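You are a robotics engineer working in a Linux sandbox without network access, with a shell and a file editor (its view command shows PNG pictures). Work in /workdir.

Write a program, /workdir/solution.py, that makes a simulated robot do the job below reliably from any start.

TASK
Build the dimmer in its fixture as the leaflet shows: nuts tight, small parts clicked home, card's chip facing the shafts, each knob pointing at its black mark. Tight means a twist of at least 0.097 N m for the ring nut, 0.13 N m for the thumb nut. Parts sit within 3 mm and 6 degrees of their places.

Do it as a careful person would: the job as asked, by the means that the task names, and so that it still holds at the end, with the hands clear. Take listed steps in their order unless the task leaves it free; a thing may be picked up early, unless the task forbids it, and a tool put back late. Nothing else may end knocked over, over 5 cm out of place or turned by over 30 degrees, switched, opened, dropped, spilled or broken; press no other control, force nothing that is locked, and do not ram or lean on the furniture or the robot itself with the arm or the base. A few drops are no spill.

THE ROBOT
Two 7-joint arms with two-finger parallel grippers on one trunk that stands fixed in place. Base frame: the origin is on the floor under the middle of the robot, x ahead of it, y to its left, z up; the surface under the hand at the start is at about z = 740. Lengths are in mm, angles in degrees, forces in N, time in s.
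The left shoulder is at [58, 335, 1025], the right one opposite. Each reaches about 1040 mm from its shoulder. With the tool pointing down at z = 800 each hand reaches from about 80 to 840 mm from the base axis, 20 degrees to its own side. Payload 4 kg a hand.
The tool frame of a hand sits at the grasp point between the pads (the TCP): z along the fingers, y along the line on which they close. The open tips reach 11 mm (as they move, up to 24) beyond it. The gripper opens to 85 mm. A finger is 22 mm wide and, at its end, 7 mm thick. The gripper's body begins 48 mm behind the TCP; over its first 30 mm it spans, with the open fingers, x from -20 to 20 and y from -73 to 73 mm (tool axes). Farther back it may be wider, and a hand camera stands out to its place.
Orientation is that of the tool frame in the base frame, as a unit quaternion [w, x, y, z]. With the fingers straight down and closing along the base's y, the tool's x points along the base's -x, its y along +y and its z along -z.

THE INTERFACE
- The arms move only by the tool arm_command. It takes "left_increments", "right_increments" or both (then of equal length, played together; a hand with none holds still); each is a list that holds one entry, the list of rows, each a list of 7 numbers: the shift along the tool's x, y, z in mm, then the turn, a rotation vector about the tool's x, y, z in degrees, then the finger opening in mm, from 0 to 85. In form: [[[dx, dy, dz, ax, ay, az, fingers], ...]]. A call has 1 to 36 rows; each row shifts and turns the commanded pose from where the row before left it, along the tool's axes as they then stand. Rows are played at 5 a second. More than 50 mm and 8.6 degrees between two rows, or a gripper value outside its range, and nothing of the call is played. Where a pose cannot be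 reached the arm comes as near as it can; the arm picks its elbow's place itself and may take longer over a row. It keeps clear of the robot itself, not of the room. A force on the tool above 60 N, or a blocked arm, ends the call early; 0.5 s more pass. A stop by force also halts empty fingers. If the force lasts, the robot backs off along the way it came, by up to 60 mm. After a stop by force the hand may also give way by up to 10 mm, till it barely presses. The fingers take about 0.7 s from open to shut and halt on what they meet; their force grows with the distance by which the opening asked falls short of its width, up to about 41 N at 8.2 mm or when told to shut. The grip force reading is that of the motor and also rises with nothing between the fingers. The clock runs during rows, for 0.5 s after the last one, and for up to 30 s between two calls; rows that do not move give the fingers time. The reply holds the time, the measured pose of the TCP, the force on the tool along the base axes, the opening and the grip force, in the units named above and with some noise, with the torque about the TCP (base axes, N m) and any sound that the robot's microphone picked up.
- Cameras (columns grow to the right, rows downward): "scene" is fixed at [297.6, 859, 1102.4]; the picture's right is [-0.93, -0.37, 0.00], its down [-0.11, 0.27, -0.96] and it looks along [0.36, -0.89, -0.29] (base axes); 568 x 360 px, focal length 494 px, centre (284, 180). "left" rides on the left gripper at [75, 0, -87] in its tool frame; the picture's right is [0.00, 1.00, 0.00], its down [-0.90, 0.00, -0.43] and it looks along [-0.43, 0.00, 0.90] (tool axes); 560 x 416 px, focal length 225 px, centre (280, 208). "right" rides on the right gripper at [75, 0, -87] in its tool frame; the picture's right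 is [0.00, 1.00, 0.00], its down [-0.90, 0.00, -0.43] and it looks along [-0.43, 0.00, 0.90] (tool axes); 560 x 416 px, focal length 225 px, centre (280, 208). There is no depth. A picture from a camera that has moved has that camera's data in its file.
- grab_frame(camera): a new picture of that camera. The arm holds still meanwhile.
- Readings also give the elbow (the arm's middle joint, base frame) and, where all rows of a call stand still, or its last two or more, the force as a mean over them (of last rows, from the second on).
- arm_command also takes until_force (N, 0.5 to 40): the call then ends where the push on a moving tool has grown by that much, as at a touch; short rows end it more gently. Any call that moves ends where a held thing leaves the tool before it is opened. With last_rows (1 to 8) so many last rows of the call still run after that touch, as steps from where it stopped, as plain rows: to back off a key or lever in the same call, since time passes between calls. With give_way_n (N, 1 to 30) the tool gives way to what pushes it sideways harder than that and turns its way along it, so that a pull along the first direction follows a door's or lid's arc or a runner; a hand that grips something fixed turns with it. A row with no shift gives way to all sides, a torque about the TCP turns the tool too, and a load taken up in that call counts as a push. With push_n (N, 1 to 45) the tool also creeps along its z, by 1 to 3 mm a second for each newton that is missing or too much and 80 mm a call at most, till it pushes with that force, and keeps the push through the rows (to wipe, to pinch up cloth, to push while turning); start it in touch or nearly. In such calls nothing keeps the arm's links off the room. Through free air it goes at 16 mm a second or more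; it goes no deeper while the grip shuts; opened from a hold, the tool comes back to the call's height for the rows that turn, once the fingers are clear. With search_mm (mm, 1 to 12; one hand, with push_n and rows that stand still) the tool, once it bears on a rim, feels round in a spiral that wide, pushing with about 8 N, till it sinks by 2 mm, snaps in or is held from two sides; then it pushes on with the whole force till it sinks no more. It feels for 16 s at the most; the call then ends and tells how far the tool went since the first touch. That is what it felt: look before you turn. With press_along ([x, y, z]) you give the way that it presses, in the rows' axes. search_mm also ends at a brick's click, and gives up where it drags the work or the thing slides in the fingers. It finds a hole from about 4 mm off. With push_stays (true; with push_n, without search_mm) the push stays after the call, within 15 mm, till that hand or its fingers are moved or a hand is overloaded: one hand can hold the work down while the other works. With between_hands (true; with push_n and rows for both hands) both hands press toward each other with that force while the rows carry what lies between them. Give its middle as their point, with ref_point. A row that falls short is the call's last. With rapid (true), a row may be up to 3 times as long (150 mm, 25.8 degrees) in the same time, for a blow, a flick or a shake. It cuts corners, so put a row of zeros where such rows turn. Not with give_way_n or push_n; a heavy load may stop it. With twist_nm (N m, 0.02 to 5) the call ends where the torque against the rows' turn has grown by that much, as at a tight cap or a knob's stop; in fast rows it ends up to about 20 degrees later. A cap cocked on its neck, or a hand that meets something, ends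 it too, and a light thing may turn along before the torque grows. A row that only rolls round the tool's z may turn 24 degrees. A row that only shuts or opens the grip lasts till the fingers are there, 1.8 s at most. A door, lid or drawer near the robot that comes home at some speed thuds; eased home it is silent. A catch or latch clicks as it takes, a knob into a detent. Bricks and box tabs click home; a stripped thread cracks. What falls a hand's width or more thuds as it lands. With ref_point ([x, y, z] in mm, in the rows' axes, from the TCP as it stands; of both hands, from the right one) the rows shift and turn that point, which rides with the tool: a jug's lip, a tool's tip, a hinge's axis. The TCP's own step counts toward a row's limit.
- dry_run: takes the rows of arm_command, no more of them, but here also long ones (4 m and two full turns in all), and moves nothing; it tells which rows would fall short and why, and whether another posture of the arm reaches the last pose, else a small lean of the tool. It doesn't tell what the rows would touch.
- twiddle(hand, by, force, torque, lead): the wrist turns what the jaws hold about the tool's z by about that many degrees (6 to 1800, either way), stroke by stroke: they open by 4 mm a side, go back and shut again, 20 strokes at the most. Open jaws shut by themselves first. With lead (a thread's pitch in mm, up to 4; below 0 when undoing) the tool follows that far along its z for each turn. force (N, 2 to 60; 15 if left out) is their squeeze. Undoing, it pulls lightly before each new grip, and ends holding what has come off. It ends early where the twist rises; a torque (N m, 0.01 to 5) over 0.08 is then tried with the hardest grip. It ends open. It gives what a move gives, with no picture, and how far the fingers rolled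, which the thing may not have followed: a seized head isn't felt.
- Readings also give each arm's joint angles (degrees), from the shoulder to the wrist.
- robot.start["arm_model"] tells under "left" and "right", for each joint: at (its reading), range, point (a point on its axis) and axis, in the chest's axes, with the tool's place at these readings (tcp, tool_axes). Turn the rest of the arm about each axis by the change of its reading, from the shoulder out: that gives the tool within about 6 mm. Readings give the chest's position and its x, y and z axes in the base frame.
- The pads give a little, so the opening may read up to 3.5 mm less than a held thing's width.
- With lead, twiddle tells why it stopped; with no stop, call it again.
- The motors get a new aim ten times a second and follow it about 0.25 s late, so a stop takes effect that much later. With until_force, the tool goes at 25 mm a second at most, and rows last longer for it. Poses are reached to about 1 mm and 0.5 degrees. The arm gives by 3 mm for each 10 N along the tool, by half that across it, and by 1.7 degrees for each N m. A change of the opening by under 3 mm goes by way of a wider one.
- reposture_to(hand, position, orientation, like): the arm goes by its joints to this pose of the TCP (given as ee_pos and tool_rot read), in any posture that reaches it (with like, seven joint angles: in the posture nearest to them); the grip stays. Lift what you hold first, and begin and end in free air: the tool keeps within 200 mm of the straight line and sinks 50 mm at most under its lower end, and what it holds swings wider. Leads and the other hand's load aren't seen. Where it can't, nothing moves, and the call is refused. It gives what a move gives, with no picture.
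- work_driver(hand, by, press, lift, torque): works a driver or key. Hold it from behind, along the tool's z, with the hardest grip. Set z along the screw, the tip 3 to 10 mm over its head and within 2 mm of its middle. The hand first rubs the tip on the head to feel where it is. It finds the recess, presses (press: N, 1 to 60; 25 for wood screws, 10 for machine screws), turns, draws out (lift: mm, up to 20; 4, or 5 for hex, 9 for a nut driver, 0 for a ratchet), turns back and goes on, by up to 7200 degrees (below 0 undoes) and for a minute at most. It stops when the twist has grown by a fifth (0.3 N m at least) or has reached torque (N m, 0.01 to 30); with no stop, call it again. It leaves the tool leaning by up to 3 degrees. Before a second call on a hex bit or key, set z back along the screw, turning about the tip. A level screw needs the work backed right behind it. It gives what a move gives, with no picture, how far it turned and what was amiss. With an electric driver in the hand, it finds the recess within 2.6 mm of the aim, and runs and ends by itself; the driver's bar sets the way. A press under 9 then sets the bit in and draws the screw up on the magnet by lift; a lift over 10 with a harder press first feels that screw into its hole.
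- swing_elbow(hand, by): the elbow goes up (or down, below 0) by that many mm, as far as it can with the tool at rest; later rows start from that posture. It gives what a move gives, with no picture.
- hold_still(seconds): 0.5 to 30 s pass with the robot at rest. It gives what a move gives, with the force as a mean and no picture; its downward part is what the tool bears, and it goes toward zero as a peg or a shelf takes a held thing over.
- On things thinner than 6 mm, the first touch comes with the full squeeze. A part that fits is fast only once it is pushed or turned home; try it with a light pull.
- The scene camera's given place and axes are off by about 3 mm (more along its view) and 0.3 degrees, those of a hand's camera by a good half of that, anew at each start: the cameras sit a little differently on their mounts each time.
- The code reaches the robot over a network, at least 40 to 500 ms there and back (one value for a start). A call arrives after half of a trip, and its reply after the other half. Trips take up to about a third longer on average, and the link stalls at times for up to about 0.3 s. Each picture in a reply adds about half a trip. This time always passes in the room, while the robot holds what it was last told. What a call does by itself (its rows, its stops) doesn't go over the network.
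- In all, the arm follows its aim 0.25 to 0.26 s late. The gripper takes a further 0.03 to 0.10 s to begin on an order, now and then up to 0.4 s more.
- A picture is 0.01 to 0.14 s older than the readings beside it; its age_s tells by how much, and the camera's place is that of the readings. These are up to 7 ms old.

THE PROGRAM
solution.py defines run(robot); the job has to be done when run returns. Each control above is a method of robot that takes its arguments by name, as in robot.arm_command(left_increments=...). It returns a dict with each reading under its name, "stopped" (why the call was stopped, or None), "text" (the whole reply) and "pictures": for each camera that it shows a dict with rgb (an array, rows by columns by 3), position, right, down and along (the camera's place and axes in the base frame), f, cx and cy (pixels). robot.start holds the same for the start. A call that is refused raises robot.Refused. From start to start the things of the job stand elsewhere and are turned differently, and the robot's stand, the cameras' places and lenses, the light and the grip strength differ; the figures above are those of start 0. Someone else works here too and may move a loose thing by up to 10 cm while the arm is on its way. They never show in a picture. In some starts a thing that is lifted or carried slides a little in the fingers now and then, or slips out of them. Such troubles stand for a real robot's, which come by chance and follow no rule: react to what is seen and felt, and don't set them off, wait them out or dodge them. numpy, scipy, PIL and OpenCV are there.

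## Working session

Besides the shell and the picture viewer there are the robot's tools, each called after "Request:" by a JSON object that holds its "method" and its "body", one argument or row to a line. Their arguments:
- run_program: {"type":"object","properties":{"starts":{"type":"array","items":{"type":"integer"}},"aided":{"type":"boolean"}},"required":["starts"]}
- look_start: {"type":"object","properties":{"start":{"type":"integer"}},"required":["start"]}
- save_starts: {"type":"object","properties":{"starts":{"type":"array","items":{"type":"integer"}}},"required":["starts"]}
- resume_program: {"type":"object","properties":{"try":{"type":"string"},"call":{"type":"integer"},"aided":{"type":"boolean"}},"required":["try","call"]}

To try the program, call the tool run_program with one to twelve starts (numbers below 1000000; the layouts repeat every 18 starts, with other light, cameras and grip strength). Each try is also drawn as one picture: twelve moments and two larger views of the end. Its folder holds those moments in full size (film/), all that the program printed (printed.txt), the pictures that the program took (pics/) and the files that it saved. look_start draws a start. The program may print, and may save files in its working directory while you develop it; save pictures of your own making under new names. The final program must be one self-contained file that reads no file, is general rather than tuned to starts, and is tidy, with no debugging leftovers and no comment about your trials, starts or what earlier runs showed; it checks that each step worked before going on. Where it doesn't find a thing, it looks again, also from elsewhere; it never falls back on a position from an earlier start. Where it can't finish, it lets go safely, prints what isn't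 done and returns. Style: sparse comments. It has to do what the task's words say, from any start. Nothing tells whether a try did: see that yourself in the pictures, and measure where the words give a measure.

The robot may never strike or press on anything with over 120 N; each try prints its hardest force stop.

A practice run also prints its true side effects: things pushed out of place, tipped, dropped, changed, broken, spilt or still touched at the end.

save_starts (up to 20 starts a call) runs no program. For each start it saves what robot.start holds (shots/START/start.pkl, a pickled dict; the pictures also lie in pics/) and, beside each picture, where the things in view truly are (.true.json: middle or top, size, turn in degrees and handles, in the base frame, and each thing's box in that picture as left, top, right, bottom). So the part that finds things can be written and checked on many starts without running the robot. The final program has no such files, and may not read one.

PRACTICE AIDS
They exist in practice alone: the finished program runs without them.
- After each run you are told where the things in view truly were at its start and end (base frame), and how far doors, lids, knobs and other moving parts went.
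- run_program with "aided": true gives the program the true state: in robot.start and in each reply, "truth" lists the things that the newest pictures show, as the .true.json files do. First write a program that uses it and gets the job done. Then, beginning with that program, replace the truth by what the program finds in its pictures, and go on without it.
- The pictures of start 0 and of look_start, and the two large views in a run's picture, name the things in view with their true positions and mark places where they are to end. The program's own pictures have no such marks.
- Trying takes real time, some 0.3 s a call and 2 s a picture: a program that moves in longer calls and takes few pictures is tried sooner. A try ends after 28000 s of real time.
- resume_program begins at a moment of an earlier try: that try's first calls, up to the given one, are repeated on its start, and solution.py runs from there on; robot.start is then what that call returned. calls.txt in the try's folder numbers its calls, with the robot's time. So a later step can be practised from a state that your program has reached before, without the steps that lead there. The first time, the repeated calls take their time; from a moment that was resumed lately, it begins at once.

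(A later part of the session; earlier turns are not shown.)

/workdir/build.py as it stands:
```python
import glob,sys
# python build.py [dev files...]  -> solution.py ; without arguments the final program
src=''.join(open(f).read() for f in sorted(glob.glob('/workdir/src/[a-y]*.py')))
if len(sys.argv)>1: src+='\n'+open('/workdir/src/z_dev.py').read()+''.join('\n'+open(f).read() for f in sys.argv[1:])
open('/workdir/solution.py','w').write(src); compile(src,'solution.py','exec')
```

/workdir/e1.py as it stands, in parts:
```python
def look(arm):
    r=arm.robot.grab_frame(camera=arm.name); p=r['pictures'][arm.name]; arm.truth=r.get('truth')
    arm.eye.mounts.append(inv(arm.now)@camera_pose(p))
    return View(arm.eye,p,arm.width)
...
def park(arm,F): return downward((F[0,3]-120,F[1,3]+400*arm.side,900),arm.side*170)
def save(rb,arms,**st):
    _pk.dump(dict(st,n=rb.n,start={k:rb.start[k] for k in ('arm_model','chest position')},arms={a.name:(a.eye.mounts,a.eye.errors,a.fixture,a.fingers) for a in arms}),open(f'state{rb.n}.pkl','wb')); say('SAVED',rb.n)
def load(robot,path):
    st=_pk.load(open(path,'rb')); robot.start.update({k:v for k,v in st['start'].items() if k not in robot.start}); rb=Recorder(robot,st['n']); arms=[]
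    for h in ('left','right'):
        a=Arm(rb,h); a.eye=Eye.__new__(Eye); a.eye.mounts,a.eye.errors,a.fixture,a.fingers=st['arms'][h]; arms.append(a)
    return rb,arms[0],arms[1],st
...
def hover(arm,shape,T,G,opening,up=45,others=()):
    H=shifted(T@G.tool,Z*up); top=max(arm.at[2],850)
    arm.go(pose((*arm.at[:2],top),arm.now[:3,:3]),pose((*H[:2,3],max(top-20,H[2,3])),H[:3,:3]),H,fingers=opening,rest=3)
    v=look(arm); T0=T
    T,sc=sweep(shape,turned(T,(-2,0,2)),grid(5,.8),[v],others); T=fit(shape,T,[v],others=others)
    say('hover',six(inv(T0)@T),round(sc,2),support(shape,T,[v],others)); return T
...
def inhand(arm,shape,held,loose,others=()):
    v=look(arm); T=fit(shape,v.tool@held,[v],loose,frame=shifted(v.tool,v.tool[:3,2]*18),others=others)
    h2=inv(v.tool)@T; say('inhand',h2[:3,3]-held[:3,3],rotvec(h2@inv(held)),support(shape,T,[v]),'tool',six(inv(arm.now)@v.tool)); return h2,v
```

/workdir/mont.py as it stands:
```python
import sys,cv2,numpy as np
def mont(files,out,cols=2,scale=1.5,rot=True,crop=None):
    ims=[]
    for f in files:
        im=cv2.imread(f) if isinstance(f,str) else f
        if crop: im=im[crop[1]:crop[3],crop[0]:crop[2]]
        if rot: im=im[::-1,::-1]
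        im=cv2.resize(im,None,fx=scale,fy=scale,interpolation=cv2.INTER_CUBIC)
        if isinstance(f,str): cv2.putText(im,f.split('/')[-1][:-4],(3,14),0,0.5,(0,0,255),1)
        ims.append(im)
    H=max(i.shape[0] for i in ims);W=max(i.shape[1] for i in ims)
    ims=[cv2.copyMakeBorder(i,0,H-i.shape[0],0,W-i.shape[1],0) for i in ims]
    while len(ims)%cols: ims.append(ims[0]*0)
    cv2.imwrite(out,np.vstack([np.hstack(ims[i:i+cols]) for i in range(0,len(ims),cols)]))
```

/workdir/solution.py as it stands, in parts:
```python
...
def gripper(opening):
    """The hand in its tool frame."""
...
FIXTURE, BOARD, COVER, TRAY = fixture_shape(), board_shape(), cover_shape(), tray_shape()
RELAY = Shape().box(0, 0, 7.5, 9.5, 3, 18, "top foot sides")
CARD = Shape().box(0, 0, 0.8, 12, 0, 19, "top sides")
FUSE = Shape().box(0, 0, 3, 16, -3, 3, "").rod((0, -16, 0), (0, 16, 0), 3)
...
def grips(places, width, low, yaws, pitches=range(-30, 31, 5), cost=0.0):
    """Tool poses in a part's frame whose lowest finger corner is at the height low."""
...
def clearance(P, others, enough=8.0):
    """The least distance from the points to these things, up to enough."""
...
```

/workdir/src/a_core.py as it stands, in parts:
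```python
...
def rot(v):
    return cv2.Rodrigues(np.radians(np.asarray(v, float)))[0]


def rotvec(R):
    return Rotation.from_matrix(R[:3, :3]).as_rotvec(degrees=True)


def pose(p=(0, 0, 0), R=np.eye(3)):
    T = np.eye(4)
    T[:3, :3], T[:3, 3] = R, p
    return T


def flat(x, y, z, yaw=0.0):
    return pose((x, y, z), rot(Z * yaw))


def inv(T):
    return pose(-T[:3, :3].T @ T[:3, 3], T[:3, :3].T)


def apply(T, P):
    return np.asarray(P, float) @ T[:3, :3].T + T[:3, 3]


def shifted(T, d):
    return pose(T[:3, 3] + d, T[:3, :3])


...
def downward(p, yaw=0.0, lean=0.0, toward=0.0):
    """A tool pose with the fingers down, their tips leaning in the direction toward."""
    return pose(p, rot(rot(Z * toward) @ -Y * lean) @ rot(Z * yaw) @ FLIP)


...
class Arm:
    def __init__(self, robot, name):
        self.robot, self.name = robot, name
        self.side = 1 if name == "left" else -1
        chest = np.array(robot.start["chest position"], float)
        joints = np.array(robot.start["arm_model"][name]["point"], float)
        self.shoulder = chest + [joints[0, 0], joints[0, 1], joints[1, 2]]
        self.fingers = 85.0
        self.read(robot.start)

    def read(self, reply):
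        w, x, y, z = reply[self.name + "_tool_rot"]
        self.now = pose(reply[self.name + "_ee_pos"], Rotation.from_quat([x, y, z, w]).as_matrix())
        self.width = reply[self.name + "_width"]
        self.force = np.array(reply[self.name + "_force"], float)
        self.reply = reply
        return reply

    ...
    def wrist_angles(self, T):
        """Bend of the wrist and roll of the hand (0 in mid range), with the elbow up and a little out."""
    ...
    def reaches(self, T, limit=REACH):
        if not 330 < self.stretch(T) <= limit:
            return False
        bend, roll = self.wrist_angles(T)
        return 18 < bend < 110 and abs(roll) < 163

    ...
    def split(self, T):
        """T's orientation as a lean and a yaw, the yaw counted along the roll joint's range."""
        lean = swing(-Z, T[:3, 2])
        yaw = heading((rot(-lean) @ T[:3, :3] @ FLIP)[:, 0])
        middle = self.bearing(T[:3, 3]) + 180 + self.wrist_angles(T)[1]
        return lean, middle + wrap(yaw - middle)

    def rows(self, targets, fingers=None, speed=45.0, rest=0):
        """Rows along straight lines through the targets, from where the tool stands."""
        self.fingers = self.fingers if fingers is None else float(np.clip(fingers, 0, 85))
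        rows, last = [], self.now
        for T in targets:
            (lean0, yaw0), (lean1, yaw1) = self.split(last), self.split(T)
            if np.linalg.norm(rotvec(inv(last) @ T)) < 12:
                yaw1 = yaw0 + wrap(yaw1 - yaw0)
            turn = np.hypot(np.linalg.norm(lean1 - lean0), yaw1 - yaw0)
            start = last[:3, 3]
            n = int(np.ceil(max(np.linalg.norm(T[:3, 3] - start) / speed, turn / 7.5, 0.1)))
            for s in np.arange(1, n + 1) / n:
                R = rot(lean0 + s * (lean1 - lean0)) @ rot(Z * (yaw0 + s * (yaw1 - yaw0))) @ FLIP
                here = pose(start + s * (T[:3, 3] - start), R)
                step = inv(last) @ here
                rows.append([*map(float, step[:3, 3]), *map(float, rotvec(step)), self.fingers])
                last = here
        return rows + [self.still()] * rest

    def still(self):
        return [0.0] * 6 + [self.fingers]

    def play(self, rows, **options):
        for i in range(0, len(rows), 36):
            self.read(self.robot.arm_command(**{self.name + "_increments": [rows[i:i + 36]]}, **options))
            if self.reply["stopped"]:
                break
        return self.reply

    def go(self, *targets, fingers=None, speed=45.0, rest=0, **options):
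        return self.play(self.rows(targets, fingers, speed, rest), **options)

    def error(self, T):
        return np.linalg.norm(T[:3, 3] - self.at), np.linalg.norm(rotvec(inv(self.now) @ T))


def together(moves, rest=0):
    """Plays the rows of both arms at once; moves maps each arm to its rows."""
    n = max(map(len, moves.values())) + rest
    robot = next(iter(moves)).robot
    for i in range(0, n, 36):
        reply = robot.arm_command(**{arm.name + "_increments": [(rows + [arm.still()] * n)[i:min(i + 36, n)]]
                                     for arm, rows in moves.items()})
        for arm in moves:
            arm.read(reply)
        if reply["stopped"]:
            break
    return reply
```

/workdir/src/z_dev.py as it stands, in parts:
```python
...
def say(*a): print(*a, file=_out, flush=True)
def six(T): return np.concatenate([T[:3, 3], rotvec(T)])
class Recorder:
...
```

Request:
{"method": "run_program", "body": {
  "starts": [12,16],
  "aided": true
}}

```text
start 12: the program ran to its end; ended at 80 s after 45 calls; force stops 0; side effects: none; picture: runs/006_start12/film.png
truly, at the start (base frame, mm): dimmer board middle [742.0, 259.0, 764.0], turned -90.0 degrees; dimmer cover middle [725.0, -58.0, 755.0], turned -105.0 degrees; blue relay middle [466.0, -266.0, 749.0], turned -36.0 degrees; red driver card middle [614.0, -185.0, 753.0], turned -90.0 degrees; ceramic fuse middle [614.0, -275.0, 755.0], turned -90.0 degrees; ring nut middle [594.0, 382.0, 744.0], turned -144.0 degrees; red knob middle [656.0, 254.0, 749.0], turned 162.0 degrees; red lamp lens middle [519.0, -282.0, 749.0], turned 134.0 degrees; ring nut middle [597.0, 274.0, 744.0], turned -61.0 degrees; yellow knob middle [731.0, 398.0, 749.0],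 turned 144.0 degrees; yellow lamp lens middle [673.0, -232.0, 749.0], turned -4.0 degrees; ring nut middle [568.0, 325.0, 744.0], turned -76.0 degrees; green knob middle [751.0, 117.0, 749.0], turned -156.0 degrees; green lamp lens middle [516.0, 121.0, 749.0], turned 127.0 degrees; ring nut middle [445.0, 123.0, 744.0], turned 101.0 degrees; blue knob middle [641.0, 338.0, 749.0], turned -132.0 degrees
truly, at the end (base frame, mm): dimmer board middle [590.0, 40.0, 784.0], turned -90.0 degrees; dimmer cover middle [725.0, -58.0, 755.0], turned -105.0 degrees; blue relay middle [466.0, -266.0, 749.0], turned -36.0 degrees; red driver card middle [614.0, -185.0, 753.0], turned -90.0 degrees; ceramic fuse middle [614.0, -275.0, 755.0], turned -90.0 degrees; ring nut middle [594.0, 382.0, 744.0], turned -144.0 degrees; red knob middle [656.0, 254.0, 749.0], turned 162.0 degrees; red lamp lens middle [519.0, -282.0, 749.0], turned 134.0 degrees; ring nut middle [597.0, 274.0, 744.0], turned -61.0 degrees; yellow knob middle [731.0, 398.0, 749.0], turned 144.0 degrees; ring nut middle [568.0, 325.0, 744.0], turned -76.0 degrees; green knob middle [751.0, 117.0, 749.0], turned -156.0 degrees; green lamp lens middle [516.0, 121.0, 749.0], turned 127.0 degrees; ring nut middle [445.0, 123.0, 744.0], turned 101.0 degrees; blue knob middle [641.0, 338.0, 749.0], turned -132.0 degrees; thumb nut middle [428.0, 228.0, 746.0], turned 160.0 degrees

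start 16: the program ran to its end; ended at 74 s after 40 calls; force stops 0; side effects: none; picture: runs/006_start16/film.png
truly, at the start (base frame, mm): dimmer board middle [721.0, 233.0, 764.0], turned -104.0 degrees; dimmer cover middle [727.0, -65.0, 755.0], turned -92.0 degrees; blue relay middle [722.0, -247.0, 749.0], turned 88.0 degrees; red driver card middle [614.0, -285.0, 753.0], turned -90.0 degrees; ceramic fuse middle [614.0, -375.0, 755.0], turned -90.0 degrees; ring nut middle [457.0, 308.0, 744.0], turned 177.0 degrees; red knob middle [631.0, 145.0, 749.0], turned 165.0 degrees; red lamp lens middle [456.0, -276.0, 749.0], turned -93.0 degrees; ring nut middle [603.0, 275.0, 744.0], turned 48.0 degrees; yellow knob middle [559.0, 265.0, 749.0], turned -1.0 degrees; yellow lamp lens middle [763.0, -232.0, 749.0], turned -16.0 degrees; ring nut middle [430.0, 122.0, 744.0], turned 71.0 degrees; green knob middle [585.0, 149.0, 749.0], turned 12.0 degrees; green lamp lens middle [538.0, -469.0, 749.0], turned 16.0 degrees; ring nut middle [499.0, 41.0, 744.0], turned 0.0 degrees; blue knob middle [583.0, 196.0, 749.0], turned -95.0 degrees
truly, at the end (base frame, mm): dimmer board middle [717.0, 219.0, 764.0], turned -101.0 degrees; dimmer cover middle [727.0, -65.0, 755.0], turned -92.0 degrees; blue relay middle [722.0, -247.0, 749.0], turned 88.0 degrees; red driver card middle [614.0, -285.0, 753.0], turned -90.0 degrees; ceramic fuse middle [614.0, -375.0, 755.0], turned -90.0 degrees; red knob middle [631.0, 145.0, 749.0], turned 165.0 degrees; red lamp lens middle [456.0, -276.0, 749.0], turned -93.0 degrees; ring nut middle [603.0, 275.0, 744.0], turned 48.0 degrees; yellow knob middle [559.0, 265.0, 749.0], turned -1.0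 degrees; ring nut middle [430.0, 122.0, 744.0], turned 71.0 degrees; green knob middle [585.0, 149.0, 749.0], turned 12.0 degrees; green lamp lens middle [538.0, -469.0, 749.0], turned 16.0 degrees; ring nut middle [499.0, 41.0, 744.0], turned 0.0 degrees; blue knob middle [583.0, 196.0, 749.0], turned -95.0 degrees; blue lamp lens middle [500.0, -236.0, 749.0], turned 87.0 degrees; thumb nut middle [542.0, 134.0, 746.0], turned 51.0 degrees
```

```bash
cd /workdir && cut -c1-260 runs/006_start12/out.txt | tail -n +19; echo; cut -c1-200 runs/006_start16/out.txt | tail -n +19 | head -30
```

```text
   #18 arm l14 t=39.2 [559.5, 90.2, 849.6] F[0.4, -0.4, 0.9] w85.4 g0.0
   #19 gra camera=left pic9
left [589.99  40.62 739.94   0.04   0.01  -0.1 ] [-0.18 -0.52 -0.54 -0.03 -0.05  0.16  0.11] (np.float64(0.8804941617485269), 1144)
SAVED 19
   #20 arm l11 t=44.2 [732.5, 237.8, 832.2] F[-0.2, 0.8, -0.5] w30.0 g0.0
   #21 gra camera=left pic10
hover [ 0.36  1.01 -0.   -0.    0.   -0.27] 0.51 (np.float64(0.7321677240647934), 251)
   #22 arm l4 t=46.6 [731.8, 241.2, 786.6] F[-0.7, 0.1, -1.1] w30.0 g0.0
      err [-0.47 -1.14 -0.5   0.    0.11 -0.04]
   #23 arm l3 t=48.0 [732.8, 240.1, 785.7] F[-0.2, 0.2, -0.6] w30.0 g0.1
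      err [ 0.53 -0.04  0.4   0.    0.11 -0.04]
   #24 arm l3 t=49.5 [732.7, 239.8, 786.7] F[-0.8, 0.2, 0.1] w30.0 g0.1
      err [ 0.43  0.26 -0.6   0.11 -0.46 -0.04]
   #25 arm l3 t=51.0 [731.8, 240.0, 786.6] F[0.5, 1.5, 0.5] w30.0 g0.1
      err [-0.47  0.06 -0.5  -0.46  0.   -0.04]
   #26 arm l3 t=52.5 [732.2, 240.3, 777.3] F[-0.7, 0.2, -0.6] w30.0 g0.0
      err [-0.07 -0.24  0.8   0.    0.11 -0.04]
   #27 arm l3 t=54.3 [732.3, 240.2, 777.6] F[0.9, -1.2, 0.6] w16.6 g29.7
took 16.6 [ 0.03 -0.14  0.5   0.    0.11 -0.16]
   #28 arm l6 t=56.4 [733.1, 239.7, 857.9] F[0.5, 0.3, 0.1] w16.6 g30.5
   #29 gra camera=left pic11
inhand [ 0.07 -0.03  0.15] [0.02 0.42 0.07] (np.float64(0.7146848069623983), 189) tool [ 0.01 -0.72  0.07  0.01  0.01 -0.07]
   #30 arm l9 t=59.6 [580.5, 20.7, 857.6] F[0.8, 1.1, -0.7] w16.6 g30.2
   #31 arm l3 t=61.1 [578.4, 20.8, 820.6] F[-0.2, 1.6, -1.0] w16.6 g30.1
      err [-1.6  -0.06 -1.07 -0.04  0.01  0.28]
   #32 arm l3 t=62.6 [580.3, 21.3, 818.3] F[0.0, 0.4, -1.1] w16.6 g30.3
      err [ 0.3  -0.55  1.23 -0.04  0.01 -0.29]
   #33 arm l3 t=64.0 [579.0, 20.3, 819.3] F[0.0, 0.5, -0.3] w16.6 g30.5
      err [-1.    0.45  0.23 -0.15  0.01 -0.29]
   #34 arm l3 t=65.5 [580.6, 21.2, 819.5] F[0.6, 0.4, -0.6] w16.6 g30.4
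      err [ 0.6  -0.45  0.03  0.31  0.01  0.17]
   #35 gra camera=left pic12
inhand [-0.08 -0.    0.36] [0.08 0.03 0.07] (np.float64(0.7033755846383732), 190) tool [ 0.25 -0.36 -0.04  0.11  0.05  0.05]
fix [ 0.23 -0.25  0.   -0.   -0.    0.06]
SAVED 35
   #36 arm l3 t=67.5 [579.4, 20.8, 806.8] F[-0.1, -0.2, -1.4] w16.6 g30.6
      err [-0.72 -0.02  0.12 -0.08  0.04  0.24]
   #37 arm l3 t=69.0 [580.4, 20.5, 806.5] F[0.4, -0.5, -0.9] w16.6 g30.2
      err [ 0.27  0.28  0.42 -0.08 -0.07 -0.22]
   #38 arm l3 t=70.4 [580.4, 20.5, 806.6] F[-1.2, 0.2, -0.1] w16.6 g30.3
      err [ 0.27  0.28  0.32 -0.08 -0.07 -0.22]
   #39 arm l3 t=71.9 [580.6, 21.6, 807.2] F[-0.8, -0.2, -0.9] w16.6 g30.1
      err [ 0.48 -0.82 -0.28  0.38  0.04  0.24]
   #40 arm l5 until_force=6 t=73.8 [579.8, 20.1, 797.7] F[1.1, -0.1, 3.2] w16.6 g30.2
down [-0.14 -0.77 -0.22 -0.08 -0.16 -0.24]
   #41 arm l3 t=75.2 [579.7, 20.1, 797.6] F[0.4, 0.5, 3.8] w16.6 g30.4
down [-0.24 -0.77 -0.32 -0.08 -0.16 -0.24]
   #42 gra camera=left pic13
   #43 arm l2 t=77.2 [579.0, 20.3, 795.0] F[-0.1, 0.4, 0.3] w28.2 g0.0
   #44 arm l4 t=78.8 [580.0, 21.0, 854.5] F[-1.0, -0.3, 0.1] w28.2 g0.0
   #45 gra camera=left pic14
placed [-0.17  0.27 -0.34 -0.02 -0.59 -0.02] (np.float64(0.74884790093155), 252) [{'name': 'dimmer board', 'centre': [590.0, 40.0, 784.0], 'size': [170.0, 48.0, 49.0], 'yaw': -90.0, 'tilt': 0, 'foot_top_z': [760.0, 809.0]}]
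SAVED 45
t: 78.8
left_ee_pos: [580.0, 21.0, 854.5]
left_tool_rot: [0.003, 1.0, -0.001, 0.0]
left_force: [-1.0, -0.3, 0.1]
left_mean force: [-0.44, 0.3, 0.49]
left_wrist_torque: [0.02, 0.01, 0.01]
left_width: 28.2
left_grasp_force: 0.0
left_joint angles: [31.4, 49.4, 1.9, 65.8, -1.9, 64.7, -29.2]
left_elbow: [335.9, 167.0, 1298.7]
right_ee_pos: [468.8, -359.6, 900.2]
right_tool_rot: [-0.001, 0.996, 0.085, 0.001]
right_force: [-0.1, -0.3, -0.4]
right_mean force: [0.04, -0.19, 0.11]
right_wrist_torque: [0.01, -0.02, 0.02]
right_width: 85.4
right_grasp_force: 0.1
right_joint angles: [-8.7, 23.8, -5.9, 106.1, 3.0, 50.3, 11.1]
right_elbow: [226.5, -360.0, 1409.6]
left joints allow a turn about the tool's z of: [230.0, -170.0]
chest position: [0.1, -0.1, 1024.7]
chest axes: [[1.0, 0.0, 0.0], [0.0, 1.0, 0.0], [0.0, 0.0, 1.0]]

   #18 arm l14 t=39.1 [559.3, -11.2, 850.9] F[-0.6, -0.3, 0.6] w85.3 g0.0
   #19 gra camera=left pic9
left [589.52 -60.26 740.04   0.07   0.04  -0.1 ] [ 0.38 -1.76  0.13 -0.16 -0.15  0.08  0.18] (np.float64(0.9004086737700968), 1115)
SAVED 19
   #20 arm l12 t=44.5 [706.8, 217.1, 833.6] F[0.0, 0.0, 0.7] w30.1 g0.1
   #21 gra camera=left pic10
hover [ 0.12 -0.79 -0.   -0.    0.   -0.05] 0.55 (np.float64(0.7496395202221575), 252)
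   #22 arm l4 t=47.0 [704.6, 214.3, 784.9] F[0.0, -0.4, 0.4] w30.1 g0.0
      err [-1.49  1.33  1.2   0.1  -0.13  0.32]
   #23 arm l3 t=48.5 [707.3, 215.3, 786.0] F[0.0, -0.8, 1.0] w30.1 g0.1
      err [ 0.89 -0.3   0.1  -0.21  0.14 -0.04]
   #24 arm l3 t=50.0 [706.3, 215.2, 785.4] F[0.5, -0.7, -0.3] w30.1 g0.0
      err [-0.06  0.04  0.7  -0.21  0.14 -0.04]
   #25 arm l3 t=51.5 [705.7, 215.7, 777.9] F[0.5, 0.5, -0.4] w30.1 g0.1
      err [-0.76 -0.3   0.2   0.21 -0.14 -0.04]
   #26 arm l3 t=53.0 [707.1, 214.5, 778.7] F[-0.5, 0.9, 0.7] w30.1 g0.0
      err [ 0.89  0.53 -0.6   0.34 -0.04 -0.04]
   #27 arm l3 t=54.9 [707.2, 214.4, 778.9] F[-0.1, 0.0, 0.5] w16.8 g18.5
took 16.8 [ 1.01  0.6  -0.8   0.34 -0.04 -0.04]
   #28 arm l6 t=57.2 [707.5, 215.2, 859.4] F[-0.2, -0.7, 0.1] w8.0 g0.1 STOP stopped in row 6 (left hand): the held thing left the tool; the commanded pose is now the measured one | stopped in row 6 (
   #29 gra camera=left pic11
inhand [-0.36  0.2  -0.04] [ 1.68 -0.22 -0.13] (np.float64(0.2188706254601933), 191) tool [-0.11  0.26 -0.08  0.08 -0.09  0.01]
   #30 arm l11 t=61.0 [579.3, -80.3, 859.6] F[0.2, 0.8, -0.3] w8.0 g0.0
   #31 arm l3 t=62.4 [581.8, -80.9, 820.6] F[-0.2, 0.4, 0.2] w8.0 g0.1
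      err [ 1.27 -0.01  0.32  0.05 -0.26 -0.17]
   #32 arm l3 t=63.9 [580.8, -80.9, 821.1] F[0.3, -0.6, -0.5] w8.0 g0.1
      err [ 0.26 -0.01 -0.18 -0.07 -0.37  0.28]
   #33 gra camera=left pic12
inhand [ 1.81  0.29 -0.79] [1.49 4.17 0.77] (np.float64(0.20962506207286558), 188) tool [-0.32 -0.08 -0.09  0.16  0.01  0.09]
fix [ 0.25 -0.01  0.    0.   -0.    0.  ]
```

View /workdir/runs/006_start12/film.png

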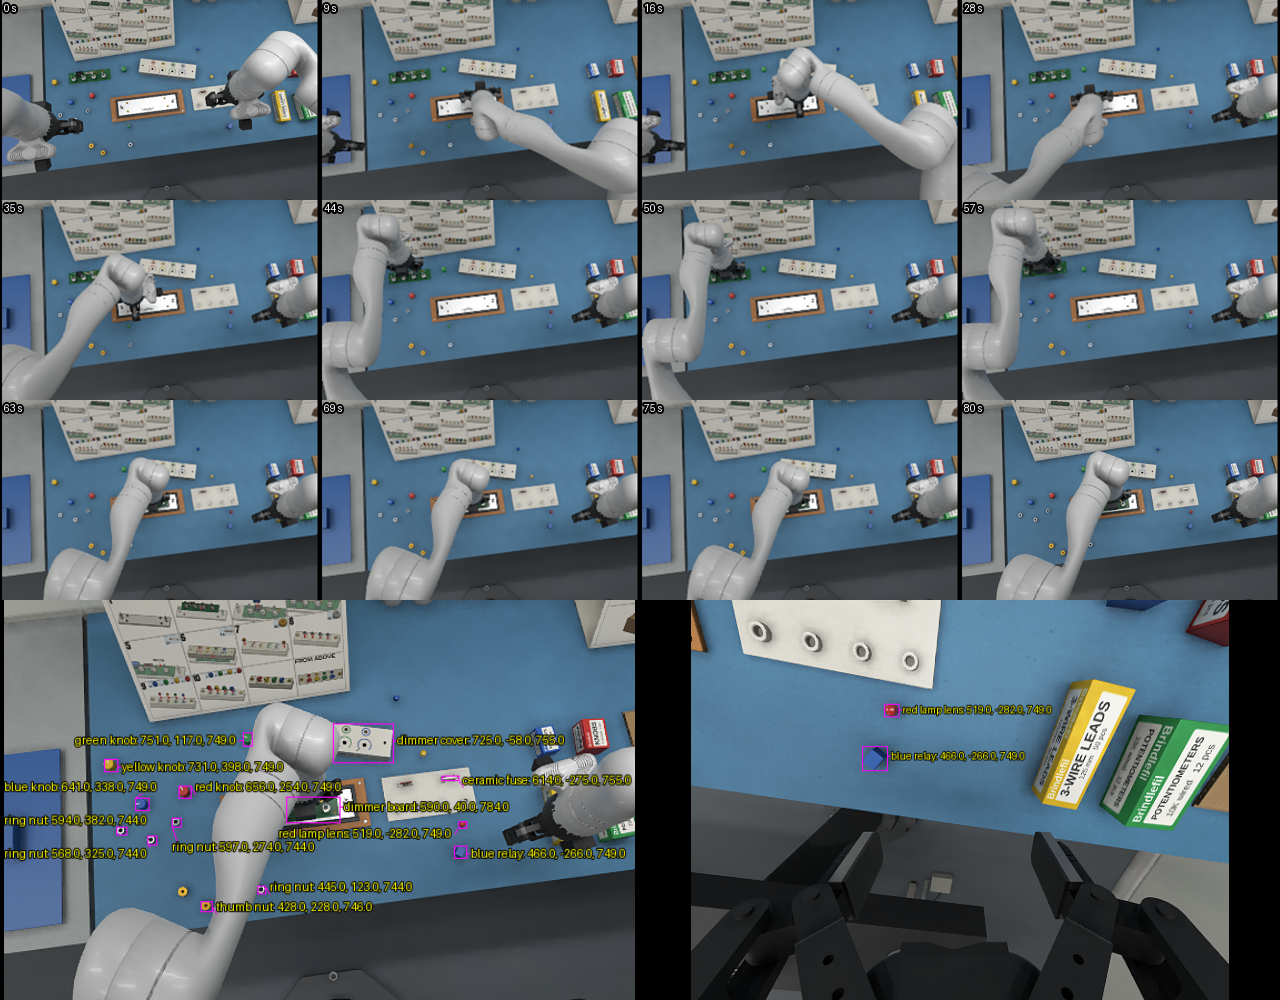

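```bash
cd /workdir && grep -a "#28" runs/006_start16/out.txt; tail -5 runs/006_start12/calls.txt | cut -c1-200; cat runs/006_start12/printed.txt | head; python - <<'EOF'
from mont import mont
import glob
f=sorted(glob.glob('/workdir/runs/006_start12/pics/*.png')); g=sorted(glob.glob('/workdir/runs/006_start16/pics/*.png')); print(f[-6:])
mont(f[-5:]+g[-4:-3],'v/a.png',cols=3,scale=1.1,rot=False)
EOF
cat > e3.py <<'EOF'
def run(robot):
    rb=Recorder(robot); a=Arm(rb,'left'); a.fingers=40
    cmd=a.now.copy()
    def play(rows,tag='',**kw):
        nonlocal cmd
        for r in rows: cmd=cmd@pose(r[:3],rot(r[3:6]))
        a.play(rows,**kw); say('@',tag,a.reply['t'],a.at-cmd[:3,3],rotvec(a.now@inv(cmd)))
    def to(T,tag,**kw):
        a.now=cmd; play(a.rows([T],**kw),tag)
    T=downward((590,40,860),175)
    to(T,'far')
    for i in range(14): play([a.still()],'still')
    for k in range(3):
        to(shifted(T,-Z*20),'down20')
        for i in range(3): play([a.still()],'still')
        to(shifted(T,-Z*30),'down10slow',speed=2)
        for i in range(3): play([a.still()],'still')
        to(T,'up')
        for i in range(2): play([a.still()],'still')
    for i in range(8): to(shifted(T,X*.3*(i+1)),'x+.3')
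    for i in range(8): to(shifted(T,X*2.4+Y*.3*(i+1)),'y+.3')
    for i in range(4):
        a.read(rb.hold_still(seconds=2)); say('@ hold',a.reply['t'],a.at-cmd[:3,3])
    for i in range(12): to(shifted(T,-Z*(i+1)),'z-1')
EOF
python build.py e3.py
```

```text
   #28 arm l6 t=57.2 [707.5, 215.2, 859.4] F[-0.2, -0.7, 0.1] w8.0 g0.1 STOP stopped in row 6 (left hand): the held thing left the tool; the commanded pose is now the measured one | stopped in row 6 (left hand): the held thing left the tool; the commanded pose is now the measured one
41 75.2 s arm_command
42 75.6 s grab_frame
43 77.2 s arm_command
44 78.8 s arm_command
45 79.2 s grab_frame
['/workdir/runs/006_start12/pics/023_left.png', '/workdir/runs/006_start12/pics/026_left.png', '/workdir/runs/006_start12/pics/036_left.png', '/workdir/runs/006_start12/pics/043_left.png', '/workdir/runs/006_start12/pics/052_left.png', '/workdir/runs/006_start12/pics/055_left.png']
```

View /workdir/v/a.png

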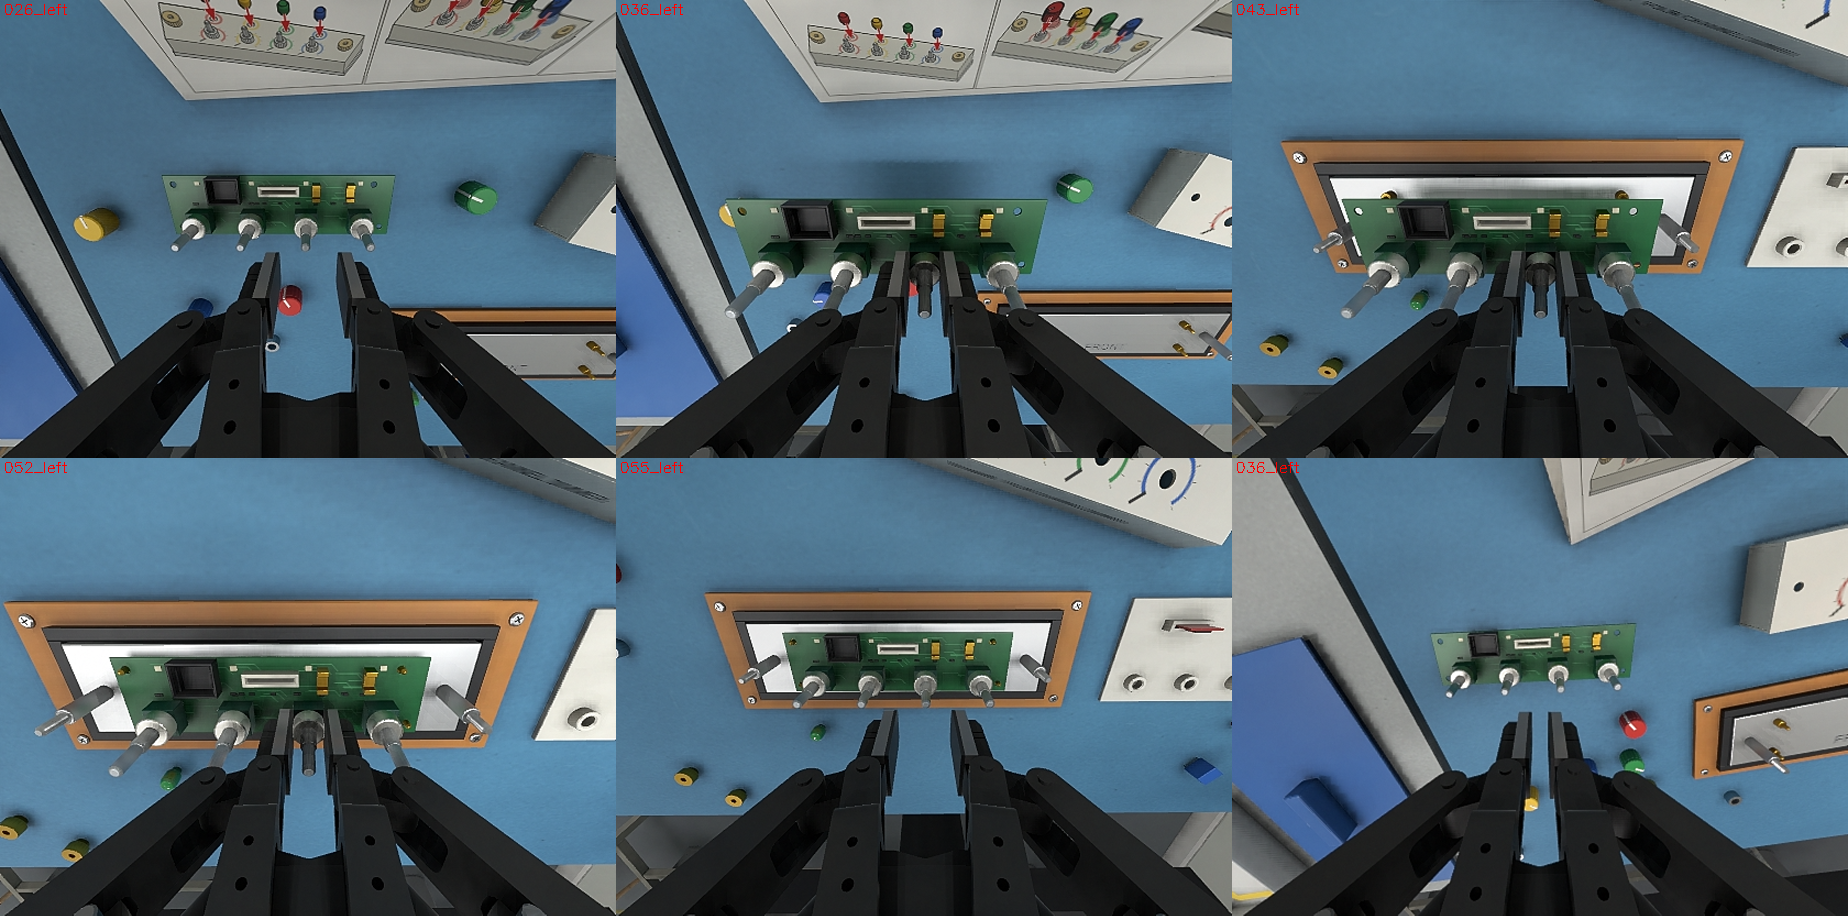

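Request:
{"method": "run_program", "body": {
  "starts": [12],
  "aided": true
}}

```text
start 12: the program ran to its end; ended at 99 s after 80 calls; force stops 0; side effects: none; picture: runs/007_start12/film.png
truly, at the start (base frame, mm): dimmer board middle [742.0, 259.0, 764.0], turned -90.0 degrees; dimmer cover middle [725.0, -58.0, 755.0], turned -105.0 degrees; blue relay middle [466.0, -266.0, 749.0], turned -36.0 degrees; red driver card middle [614.0, -185.0, 753.0], turned -90.0 degrees; ceramic fuse middle [614.0, -275.0, 755.0], turned -90.0 degrees; ring nut middle [594.0, 382.0, 744.0], turned -144.0 degrees; red knob middle [656.0, 254.0, 749.0], turned 162.0 degrees; red lamp lens middle [519.0, -282.0, 749.0], turned 134.0 degrees; ring nut middle [597.0, 274.0, 744.0], turned -61.0 degrees; yellow knob middle [731.0, 398.0, 749.0], turned 144.0 degrees; yellow lamp lens middle [673.0, -232.0, 749.0], turned -4.0 degrees; ring nut middle [568.0, 325.0, 744.0], turned -76.0 degrees; green knob middle [751.0, 117.0, 749.0], turned -156.0 degrees; green lamp lens middle [516.0, 121.0, 749.0], turned 127.0 degrees; ring nut middle [445.0, 123.0, 744.0], turned 101.0 degrees; blue knob middle [641.0, 338.0, 749.0], turned -132.0 degrees
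truly, at the end (base frame, mm): dimmer board middle [742.0, 259.0, 764.0], turned -90.0 degrees; dimmer cover middle [725.0, -58.0, 755.0], turned -105.0 degrees; blue relay middle [466.0, -266.0, 749.0], turned -36.0 degrees; red driver card middle [614.0, -185.0, 753.0], turned -90.0 degrees; ceramic fuse middle [614.0, -275.0, 755.0], turned -90.0 degrees; ring nut middle [594.0, 382.0, 744.0], turned -144.0 degrees; red knob middle [656.0, 254.0, 749.0], turned 162.0 degrees; red lamp lens middle [519.0, -282.0, 749.0], turned 134.0 degrees; ring nut middle [597.0, 274.0, 744.0], turned -61.0 degrees; yellow knob middle [731.0, 398.0, 749.0], turned 144.0 degrees; yellow lamp lens middle [673.0, -232.0, 749.0], turned -4.0 degrees; ring nut middle [568.0, 325.0, 744.0], turned -76.0 degrees; green knob middle [751.0, 117.0, 749.0], turned -156.0 degrees; green lamp lens middle [516.0, 121.0, 749.0], turned 127.0 degrees; ring nut middle [445.0, 123.0, 744.0], turned 101.0 degrees; blue knob middle [641.0, 338.0, 749.0], turned -132.0 degrees
```

```bash
cd /workdir && grep -a "^@" runs/007_start12/out.txt | cut -c3-
```

```text
far 5.5 [0.5 0.6 0.4] [0.24 0.33 0.3 ]
still 6.6 [-0.5  0.1  0.4] [0.12 0.22 0.07]
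still 7.7 [-0.5  0.1  0.3] [0.12 0.22 0.07]
still 8.8 [-0.5  0.1  0.3] [0.12 0.22 0.07]
still 9.8 [-0.5  0.1  0.3] [0.12 0.22 0.07]
still 10.9 [-0.5  0.1  0.3] [0.12 0.22 0.07]
still 11.9 [-0.5  0.1  0.3] [0.12 0.22 0.07]
still 13.0 [-0.5  0.1  0.3] [0.12 0.22 0.07]
still 14.0 [-0.5  0.1  0.3] [0.12 0.22 0.07]
still 15.1 [-0.5  0.1  0.3] [0.12 0.22 0.07]
still 16.1 [-0.5  0.1  0.3] [0.12 0.22 0.07]
still 17.2 [-0.5  0.1  0.3] [0.12 0.22 0.07]
still 18.2 [-0.5  0.   0.3] [0.12 0.22 0.07]
still 19.3 [-0.5  0.   0.3] [0.12 0.22 0.07]
still 20.4 [-0.5  0.1  0.3] [0.12 0.22 0.07]
down20 21.4 [0.5 0.4 1.1] [0.12 0.22 0.07]
still 22.5 [0.7 0.4 0.1] [0.12 0.22 0.07]
still 23.6 [0.7 0.4 0.2] [0.12 0.22 0.07]
still 24.6 [0.7 0.4 0.2] [0.12 0.22 0.07]
down10slow 26.5 [ 0.4  0.4 -0.2] [0.13 0.34 0.07]
still 27.6 [0.5 0.3 0.1] [0.12 0.22 0.07]
still 28.6 [0.5 0.3 0.1] [0.12 0.22 0.07]
still 29.6 [0.5 0.4 0.1] [0.12 0.22 0.07]
up 30.7 [-0.1 -0.3  0.5] [0.12 0.22 0.07]
still 31.7 [ 0.  -0.3  0.4] [0.12 0.22 0.07]
still 32.8 [ 0.  -0.3  0.4] [0.12 0.22 0.07]
down20 33.8 [ 0.3 -0.6  0.9] [0.12 0.22 0.07]
still 34.9 [ 0.  -0.3  0.6] [0.12 0.22 0.07]
still 36.0 [ 0.  -0.3  0.5] [0.12 0.22 0.07]
still 37.1 [ 0.  -0.3  0.5] [0.12 0.22 0.07]
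down10slow 38.9 [-0.3  0.5 -0.7] [0.13 0.34 0.07]
still 40.1 [-0.1  0.1  0. ] [0.12 0.22 0.07]
still 41.1 [-0.1  0.2 -0.1] [0.12 0.22 0.07]
still 42.2 [-0.1  0.2 -0.1] [0.12 0.22 0.07]
up 43.3 [ 0.2  0.7 -1.3] [0.12 0.22 0.07]
still 44.3 [ 0.2  0.7 -1.6] [0.13 0.34 0.07]
still 45.4 [ 0.3  0.7 -1.6] [0.12 0.22 0.07]
down20 46.6 [-0.6  0.8 -2.5] [0.13 0.34 0.07]
still 47.6 [-0.5  0.7 -1.8] [0.12 0.22 0.07]
still 48.7 [-0.5  0.8 -1.9] [0.12 0.22 0.07]
still 49.8 [-0.5  0.7 -1.9] [0.12 0.22 0.07]
down10slow 51.6 [-0.6  0.5 -1.2] [0.13 0.34 0.07]
still 52.6 [-0.6  0.4 -1. ] [0.12 0.22 0.07]
still 53.7 [-0.6  0.4 -1. ] [0.12 0.22 0.07]
still 54.8 [-0.6  0.4 -1. ] [0.12 0.22 0.07]
up 55.8 [-0.8 -0.  -0.9] [0.12 0.22 0.07]
still 56.8 [-0.8 -0.3 -0.6] [0.12 0.22 0.07]
still 57.9 [-0.8 -0.3 -0.6] [0.12 0.22 0.07]
x+.3 59.0 [-0.2 -0.5 -0.7] [0.12 0.22 0.07]
x+.3 60.0 [ 0.2 -0.7 -0.5] [0.13 0.34 0.07]
x+.3 61.1 [-0.1 -0.7 -0.4] [0.12 0.22 0.07]
x+.3 62.1 [-0.4 -0.7 -0.4] [0.12 0.22 0.07]
x+.3 63.2 [ 0.2  0.1 -0.4] [0.12 0.22 0.07]
x+.3 64.2 [-0.2  0.  -0.4] [0.12 0.22 0.07]
x+.3 65.3 [-0.5  0.  -0.4] [0.12 0.22 0.07]
x+.3 66.4 [-0.8  0.  -0.4] [0.12 0.22 0.07]
y+.3 67.5 [-0.8 -0.3 -0.4] [0.12 0.22 0.07]
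y+.3 68.5 [-0.8 -0.6 -0.4] [0.12 0.22 0.07]
y+.3 69.6 [-0.8 -0.9 -0.4] [0.12 0.22 0.07]
y+.3 70.7 [ 0.7 -0.2 -0.5] [0.12 0.22 0.07]
y+.3 71.7 [ 0.7 -0.5 -0.5] [0.12 0.22 0.07]
y+.3 72.8 [-0.5  0.2 -0.7] [0.12 0.22 0.07]
y+.3 73.8 [-0.4 -0.6 -1. ] [0.12 0.22 0.07]
y+.3 74.9 [-0.2  0.1 -1. ] [0.12 0.22 0.07]
hold 77.7 [-0.2  0.  -0.9]
hold 80.6 [-0.2  0.  -0.9]
hold 83.4 [-0.2  0.  -0.9]
hold 86.2 [-0.2  0.  -0.9]
z-1 87.3 [ 0.  -0.5 -0.6] [0.13 0.34 0.07]
z-1 88.4 [ 0.1 -0.5  0.6] [0.12 0.22 0.07]
z-1 89.4 [ 0.  -0.2 -0.7] [0.13 0.34 0.07]
z-1 90.5 [ 0.1 -0.3 -0.1] [0.12 0.22 0.07]
z-1 91.5 [ 0.1 -0.5 -0.5] [0.12 0.22 0.07]
z-1 92.6 [ 0.2 -0.6 -0.3] [0.12 0.22 0.07]
z-1 93.6 [-0.5 -0.5 -0.1] [0.12 0.22 0.07]
z-1 94.8 [-0.2 -0.4 -0.2] [0.13 0.34 0.07]
z-1 95.8 [-0.5 -0.5  0. ] [0.12 0.22 0.07]
z-1 96.9 [-0.1 -0.4 -0.5] [0.13 0.34 0.07]
z-1 98.0 [-0.5 -0.2 -0.3] [0.13 0.34 0.07]
z-1 99.0 [-0.5 -0.3 -0.3] [0.13 0.34 0.07]
```

```bash
cd /workdir
python - <<'EOF'
s=open('/workdir/src/a_core.py').read()
s=s.replace('''        self.read(robot.start)

''','''        self.read(robot.start)
        self.aim = self.now

''')
s=s.replace("rows, last = [], self.now","rows, last = [], self.aim").replace("from where the tool stands.","from the commanded pose.")
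old=s[s.index("    def play(self"):s.index("    def go(self")]
new='''    def follow(self, rows, reply, free=True):
        """Keeps track of the commanded pose, which the tool misses by a little each time."""
        self.read(reply)
        for row in rows:
            self.aim = self.aim @ pose(row[:3], rot(row[3:6]))
        miss = inv(self.aim) @ self.now
        far, turn = self.error(self.aim)
        if not free or reply["stopped"] or "now the measured" in reply["text"]:
            self.aim = self.now
        elif np.linalg.norm(self.force) < 3 and not any(rows[-1][:6]):
            share = 0.35 if far < 2 and turn < 1 else 0.8
            self.aim = self.aim @ pose(share * miss[:3, 3], rot(share * rotvec(miss)))

    def play(self, rows, **options):
        for i in range(0, len(rows), 36):
            reply = self.robot.arm_command(**{self.name + "_increments": [rows[i:i + 36]]}, **options)
            self.follow(rows[i:i + 36], reply, not {"push_n", "give_way_n"} & set(options))
            if reply["stopped"]:
                break
        return self.reply

'''
s=s.replace(old,new)
old=s[s.index("def together"):]
new='''def together(moves, rest=0):
    """Plays the rows of both arms at once; moves maps each arm to its rows."""
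    n = max(map(len, moves.values())) + rest
    for i in range(0, n, 36):
        piece = {arm: (rows + [arm.still()] * n)[i:min(i + 36, n)] for arm, rows in moves.items()}
        reply = next(iter(moves)).robot.arm_command(**{arm.name + "_increments": [piece[arm]] for arm in moves})
        for arm in moves:
            arm.follow(piece[arm], reply)
        if reply["stopped"]:
            break
    return reply
'''
s=s.replace(old,new)
open('/workdir/src/a_core.py','w').write(s)
EOF
cat >> e1.py <<'EOF'
def settle(arm,T,tol=.7,tries=3,**kw):
    for i in range(tries):
        arm.go(T,rest=3,**kw); e=six(inv(T)@arm.now); say('      err',e)
        if arm.reply['stopped'] or np.linalg.norm(e[:2])<tol and abs(e[2])<1.5*tol and np.linalg.norm(e[3:])<.7: break
def take(arm,shape,T,G,fingers=0):
    W=T@G.tool
    settle(arm,shifted(W,Z*6),1,1); settle(arm,W,.8,2)
    arm.fingers=fingers; arm.play([arm.still()]*2)
    held=inv(arm.now)@T; held[1,3]=(inv(G.tool))[1,3]; say('took',arm.width,six(inv(W)@arm.now))
    return held
def choose(arms,G,T,goals,spare,at_pick,at_goal):
    best=(1e9,None); memo={}
    def cost(a,W,w,others):
        key=(a.name,np.round(W,1).tobytes())
        if key not in memo:
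            memo[key]=1e9
            if a.reaches(W) and a.reaches(shifted(W,Z*55)):
                P=apply(W,gripper(round(w+spare)).skin); c=clearance(P[P[:,2]<830],others,5)
                memo[key]=(5-c)**2+(max(abs(a.wrist_angles(W)[1])-100,0)/30)**2+max(0,-(W[1,3]-a.fixture[1,3])*a.side)/100
        return memo[key]
    for g in sorted(G,key=lambda g:g.cost):
        if g.cost>=best[0]: break
        for a in arms:
            c=g.cost+cost(a,T@g.tool,g.width,at_pick)
            if c<best[0]:
                for goal in goals:
                    d=c+cost(a,a.fixture@goal@g.tool,g.width,at_goal)+abs(a.split(a.fixture@goal@g.tool)[1]-a.split(T@g.tool)[1])/300
                    if d<best[0]: best=(d,a,g,goal)
    say('plan',round(best[0],1),best[1].name,'yaw',round(best[1].split(T@best[2].tool)[1]),round(best[1].split(best[3]@best[2].tool)[1]),'w',best[2].width,'pitch',best[2].cost*5)
    return best[1:]
def rise(a,z=850): return pose((*a.aim[:2,3],max(a.aim[2,3],z)),a.aim[:3,:3])
def clear(b):
    P=park(b,b.fixture)
    if b.error(P)[0]>20: b.go(rise(b,870),P)
def fetch(L,R,shape,G,T,goals,spare,built,fingers=0,at_pick=(),up=45):
    a,g,goal=choose((L,R),G,T,goals,spare,list(at_pick)+built,built); clear(R if a is L else L)
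    T=hover(a,shape,T,g,g.width+spare+4,up,at_pick)
    held=take(a,shape,T,g,fingers); goal=a.fixture@goal
    a.go(shifted(a.aim,Z*15),speed=8); top=rise(a,860)
    W=goal@inv(held); a.go(top,pose((*W[:2,3],860),W[:3,:3]),rest=1)
    return a,g,goal,held
def tell(a,goal,held,tag): say(tag,six(inv(goal)@a.now@held),a.force)
def press(a,goal,held,deep,forces):
    for f in forces:
        a.go(shifted(goal@inv(held),-Z*deep),speed=1.5,until_force=f); tell(a,goal,held,f'press {f}')
        a.play([a.still()]*2); tell(a,goal,held,'  rest')
def let_go(a,g,spare,up=45):
    a.aim=a.now; a.fingers=g.width+spare; a.play([a.still()]*2); a.go(shifted(a.aim,Z*up),speed=15,rest=3); return look(a)
def tru(a,name): say([(t['name'],t['centre'],t['yaw'],t['tilt'],t['foot_top_z']) for t in a.truth or [] if name in t['name']])
EOF
cat > e4.py <<'EOF'
def run(robot):
    rb,L,R,st=load(robot,'/workdir/runs/006_start12/state45.pkl'); tr=st['tr']; F=L.fixture
    built=[(FIXTURE,F),(BOARD,F@flat(0,0,20))]; tray=[(TRAY,F@flat(0,-270,0))]
    G=grips([(0,0)],19,11.5,[0,180])+grips([(0,0)],15,11.5,[90,270])
    a,g,goal,held=fetch(L,R,RELAY,G,tr['blue relay'][0],[flat(13,40,18.6,y) for y in (0,180)],6,built)
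    settle(a,shifted(goal@inv(held),Z*22)); inhand(a,RELAY,held,(2,2,0,0,0,2))
    settle(a,shifted(goal@inv(held),Z*12),.5); save(rb,(L,R),tr=tr,held=held,goal=goal,g=(g.tool,g.width),h=a.name)
    press(a,goal,held,8,(5,8,10)); look(a); tru(a,'relay')
    let_go(a,g,6); tru(a,'relay'); save(rb,(L,R),tr=tr)
    G=grips([(0,0)],4,12,[90,270])
    a,g,goal,held=fetch(L,R,CARD,G,flat(*tr['red driver card'][0][:3,3])@flat(1,0,0),[flat(13,0,21.6)],7,built,at_pick=tray)
    settle(a,shifted(goal@inv(held),Z*22)); inhand(a,CARD,held,(2,2,0,0,0,2))
    settle(a,shifted(goal@inv(held),Z*10),.5); save(rb,(L,R),tr=tr,held=held,goal=goal,g=(g.tool,g.width),h=a.name)
    press(a,goal,held,8,(5,8,10)); look(a); tru(a,'card')
    let_go(a,g,7); tru(a,'card'); save(rb,(L,R),tr=tr)
    G=grips([(0,0)],32,-2.5,[0,180])
    a,g,goal,held=fetch(L,R,FUSE,G,flat(*tr['ceramic fuse'][0][:2,3],755.3),[flat(13,-40,26)],7,built,at_pick=tray)
    settle(a,shifted(goal@inv(held),Z*22)); inhand(a,FUSE,held,(2,2,0,0,0,2))
    settle(a,shifted(goal@inv(held),Z*9),.5); save(rb,(L,R),tr=tr,held=held,goal=goal,g=(g.tool,g.width),h=a.name)
    press(a,goal,held,6,(5,8,10)); look(a); tru(a,'fuse')
    let_go(a,g,7); tru(a,'fuse'); save(rb,(L,R),tr=tr)
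EOF
python build.py e1.py e4.py
```

```text
(no output)
```

Request:
{"method": "resume_program", "body": {
  "try": "006_start12",
  "call": 45,
  "aided": true
}}

```text
start 12: the program ran to its end; ended at 196 s after 69 calls; force stops 0; side effects: none; picture: runs/008_start12/film.png
truly, at the start (base frame, mm): dimmer board middle [742.0, 259.0, 764.0], turned -90.0 degrees; dimmer cover middle [725.0, -58.0, 755.0], turned -105.0 degrees; blue relay middle [466.0, -266.0, 749.0], turned -36.0 degrees; red driver card middle [614.0, -185.0, 753.0], turned -90.0 degrees; ceramic fuse middle [614.0, -275.0, 755.0], turned -90.0 degrees; ring nut middle [594.0, 382.0, 744.0], turned -144.0 degrees; red knob middle [656.0, 254.0, 749.0], turned 162.0 degrees; red lamp lens middle [519.0, -282.0, 749.0], turned 134.0 degrees; ring nut middle [597.0, 274.0, 744.0], turned -61.0 degrees; yellow knob middle [731.0, 398.0, 749.0], turned 144.0 degrees; yellow lamp lens middle [673.0, -232.0, 749.0], turned -4.0 degrees; ring nut middle [568.0, 325.0, 744.0], turned -76.0 degrees; green knob middle [751.0, 117.0, 749.0], turned -156.0 degrees; green lamp lens middle [516.0, 121.0, 749.0], turned 127.0 degrees; ring nut middle [445.0, 123.0, 744.0], turned 101.0 degrees; blue knob middle [641.0, 338.0, 749.0], turned -132.0 degrees
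truly, at the end (base frame, mm): dimmer board middle [590.0, 40.0, 784.0], turned -90.0 degrees; dimmer cover middle [725.0, -58.0, 755.0], turned -105.0 degrees; blue relay middle [604.0, 80.0, 772.0], turned -90.0 degrees; red driver card middle [654.0, 62.0, 742.0], turned -71.0 degrees; ceramic fuse middle [603.0, 0.0, 771.0], turned -90.0 degrees; ring nut middle [594.0, 382.0, 744.0], turned -144.0 degrees; red knob middle [656.0, 254.0, 749.0], turned 162.0 degrees; red lamp lens middle [519.0, -282.0, 749.0], turned 134.0 degrees; ring nut middle [597.0, 274.0, 744.0], turned -61.0 degrees; yellow knob middle [731.0, 398.0, 749.0], turned 144.0 degrees; ring nut middle [568.0, 325.0, 744.0], turned -76.0 degrees; green knob middle [751.0, 117.0, 749.0], turned -156.0 degrees; green lamp lens middle [516.0, 121.0, 749.0], turned 127.0 degrees; ring nut middle [445.0, 123.0, 744.0], turned 101.0 degrees; blue knob middle [641.0, 338.0, 749.0], turned -132.0 degrees; thumb nut middle [428.0, 228.0, 746.0], turned 160.0 degrees
```

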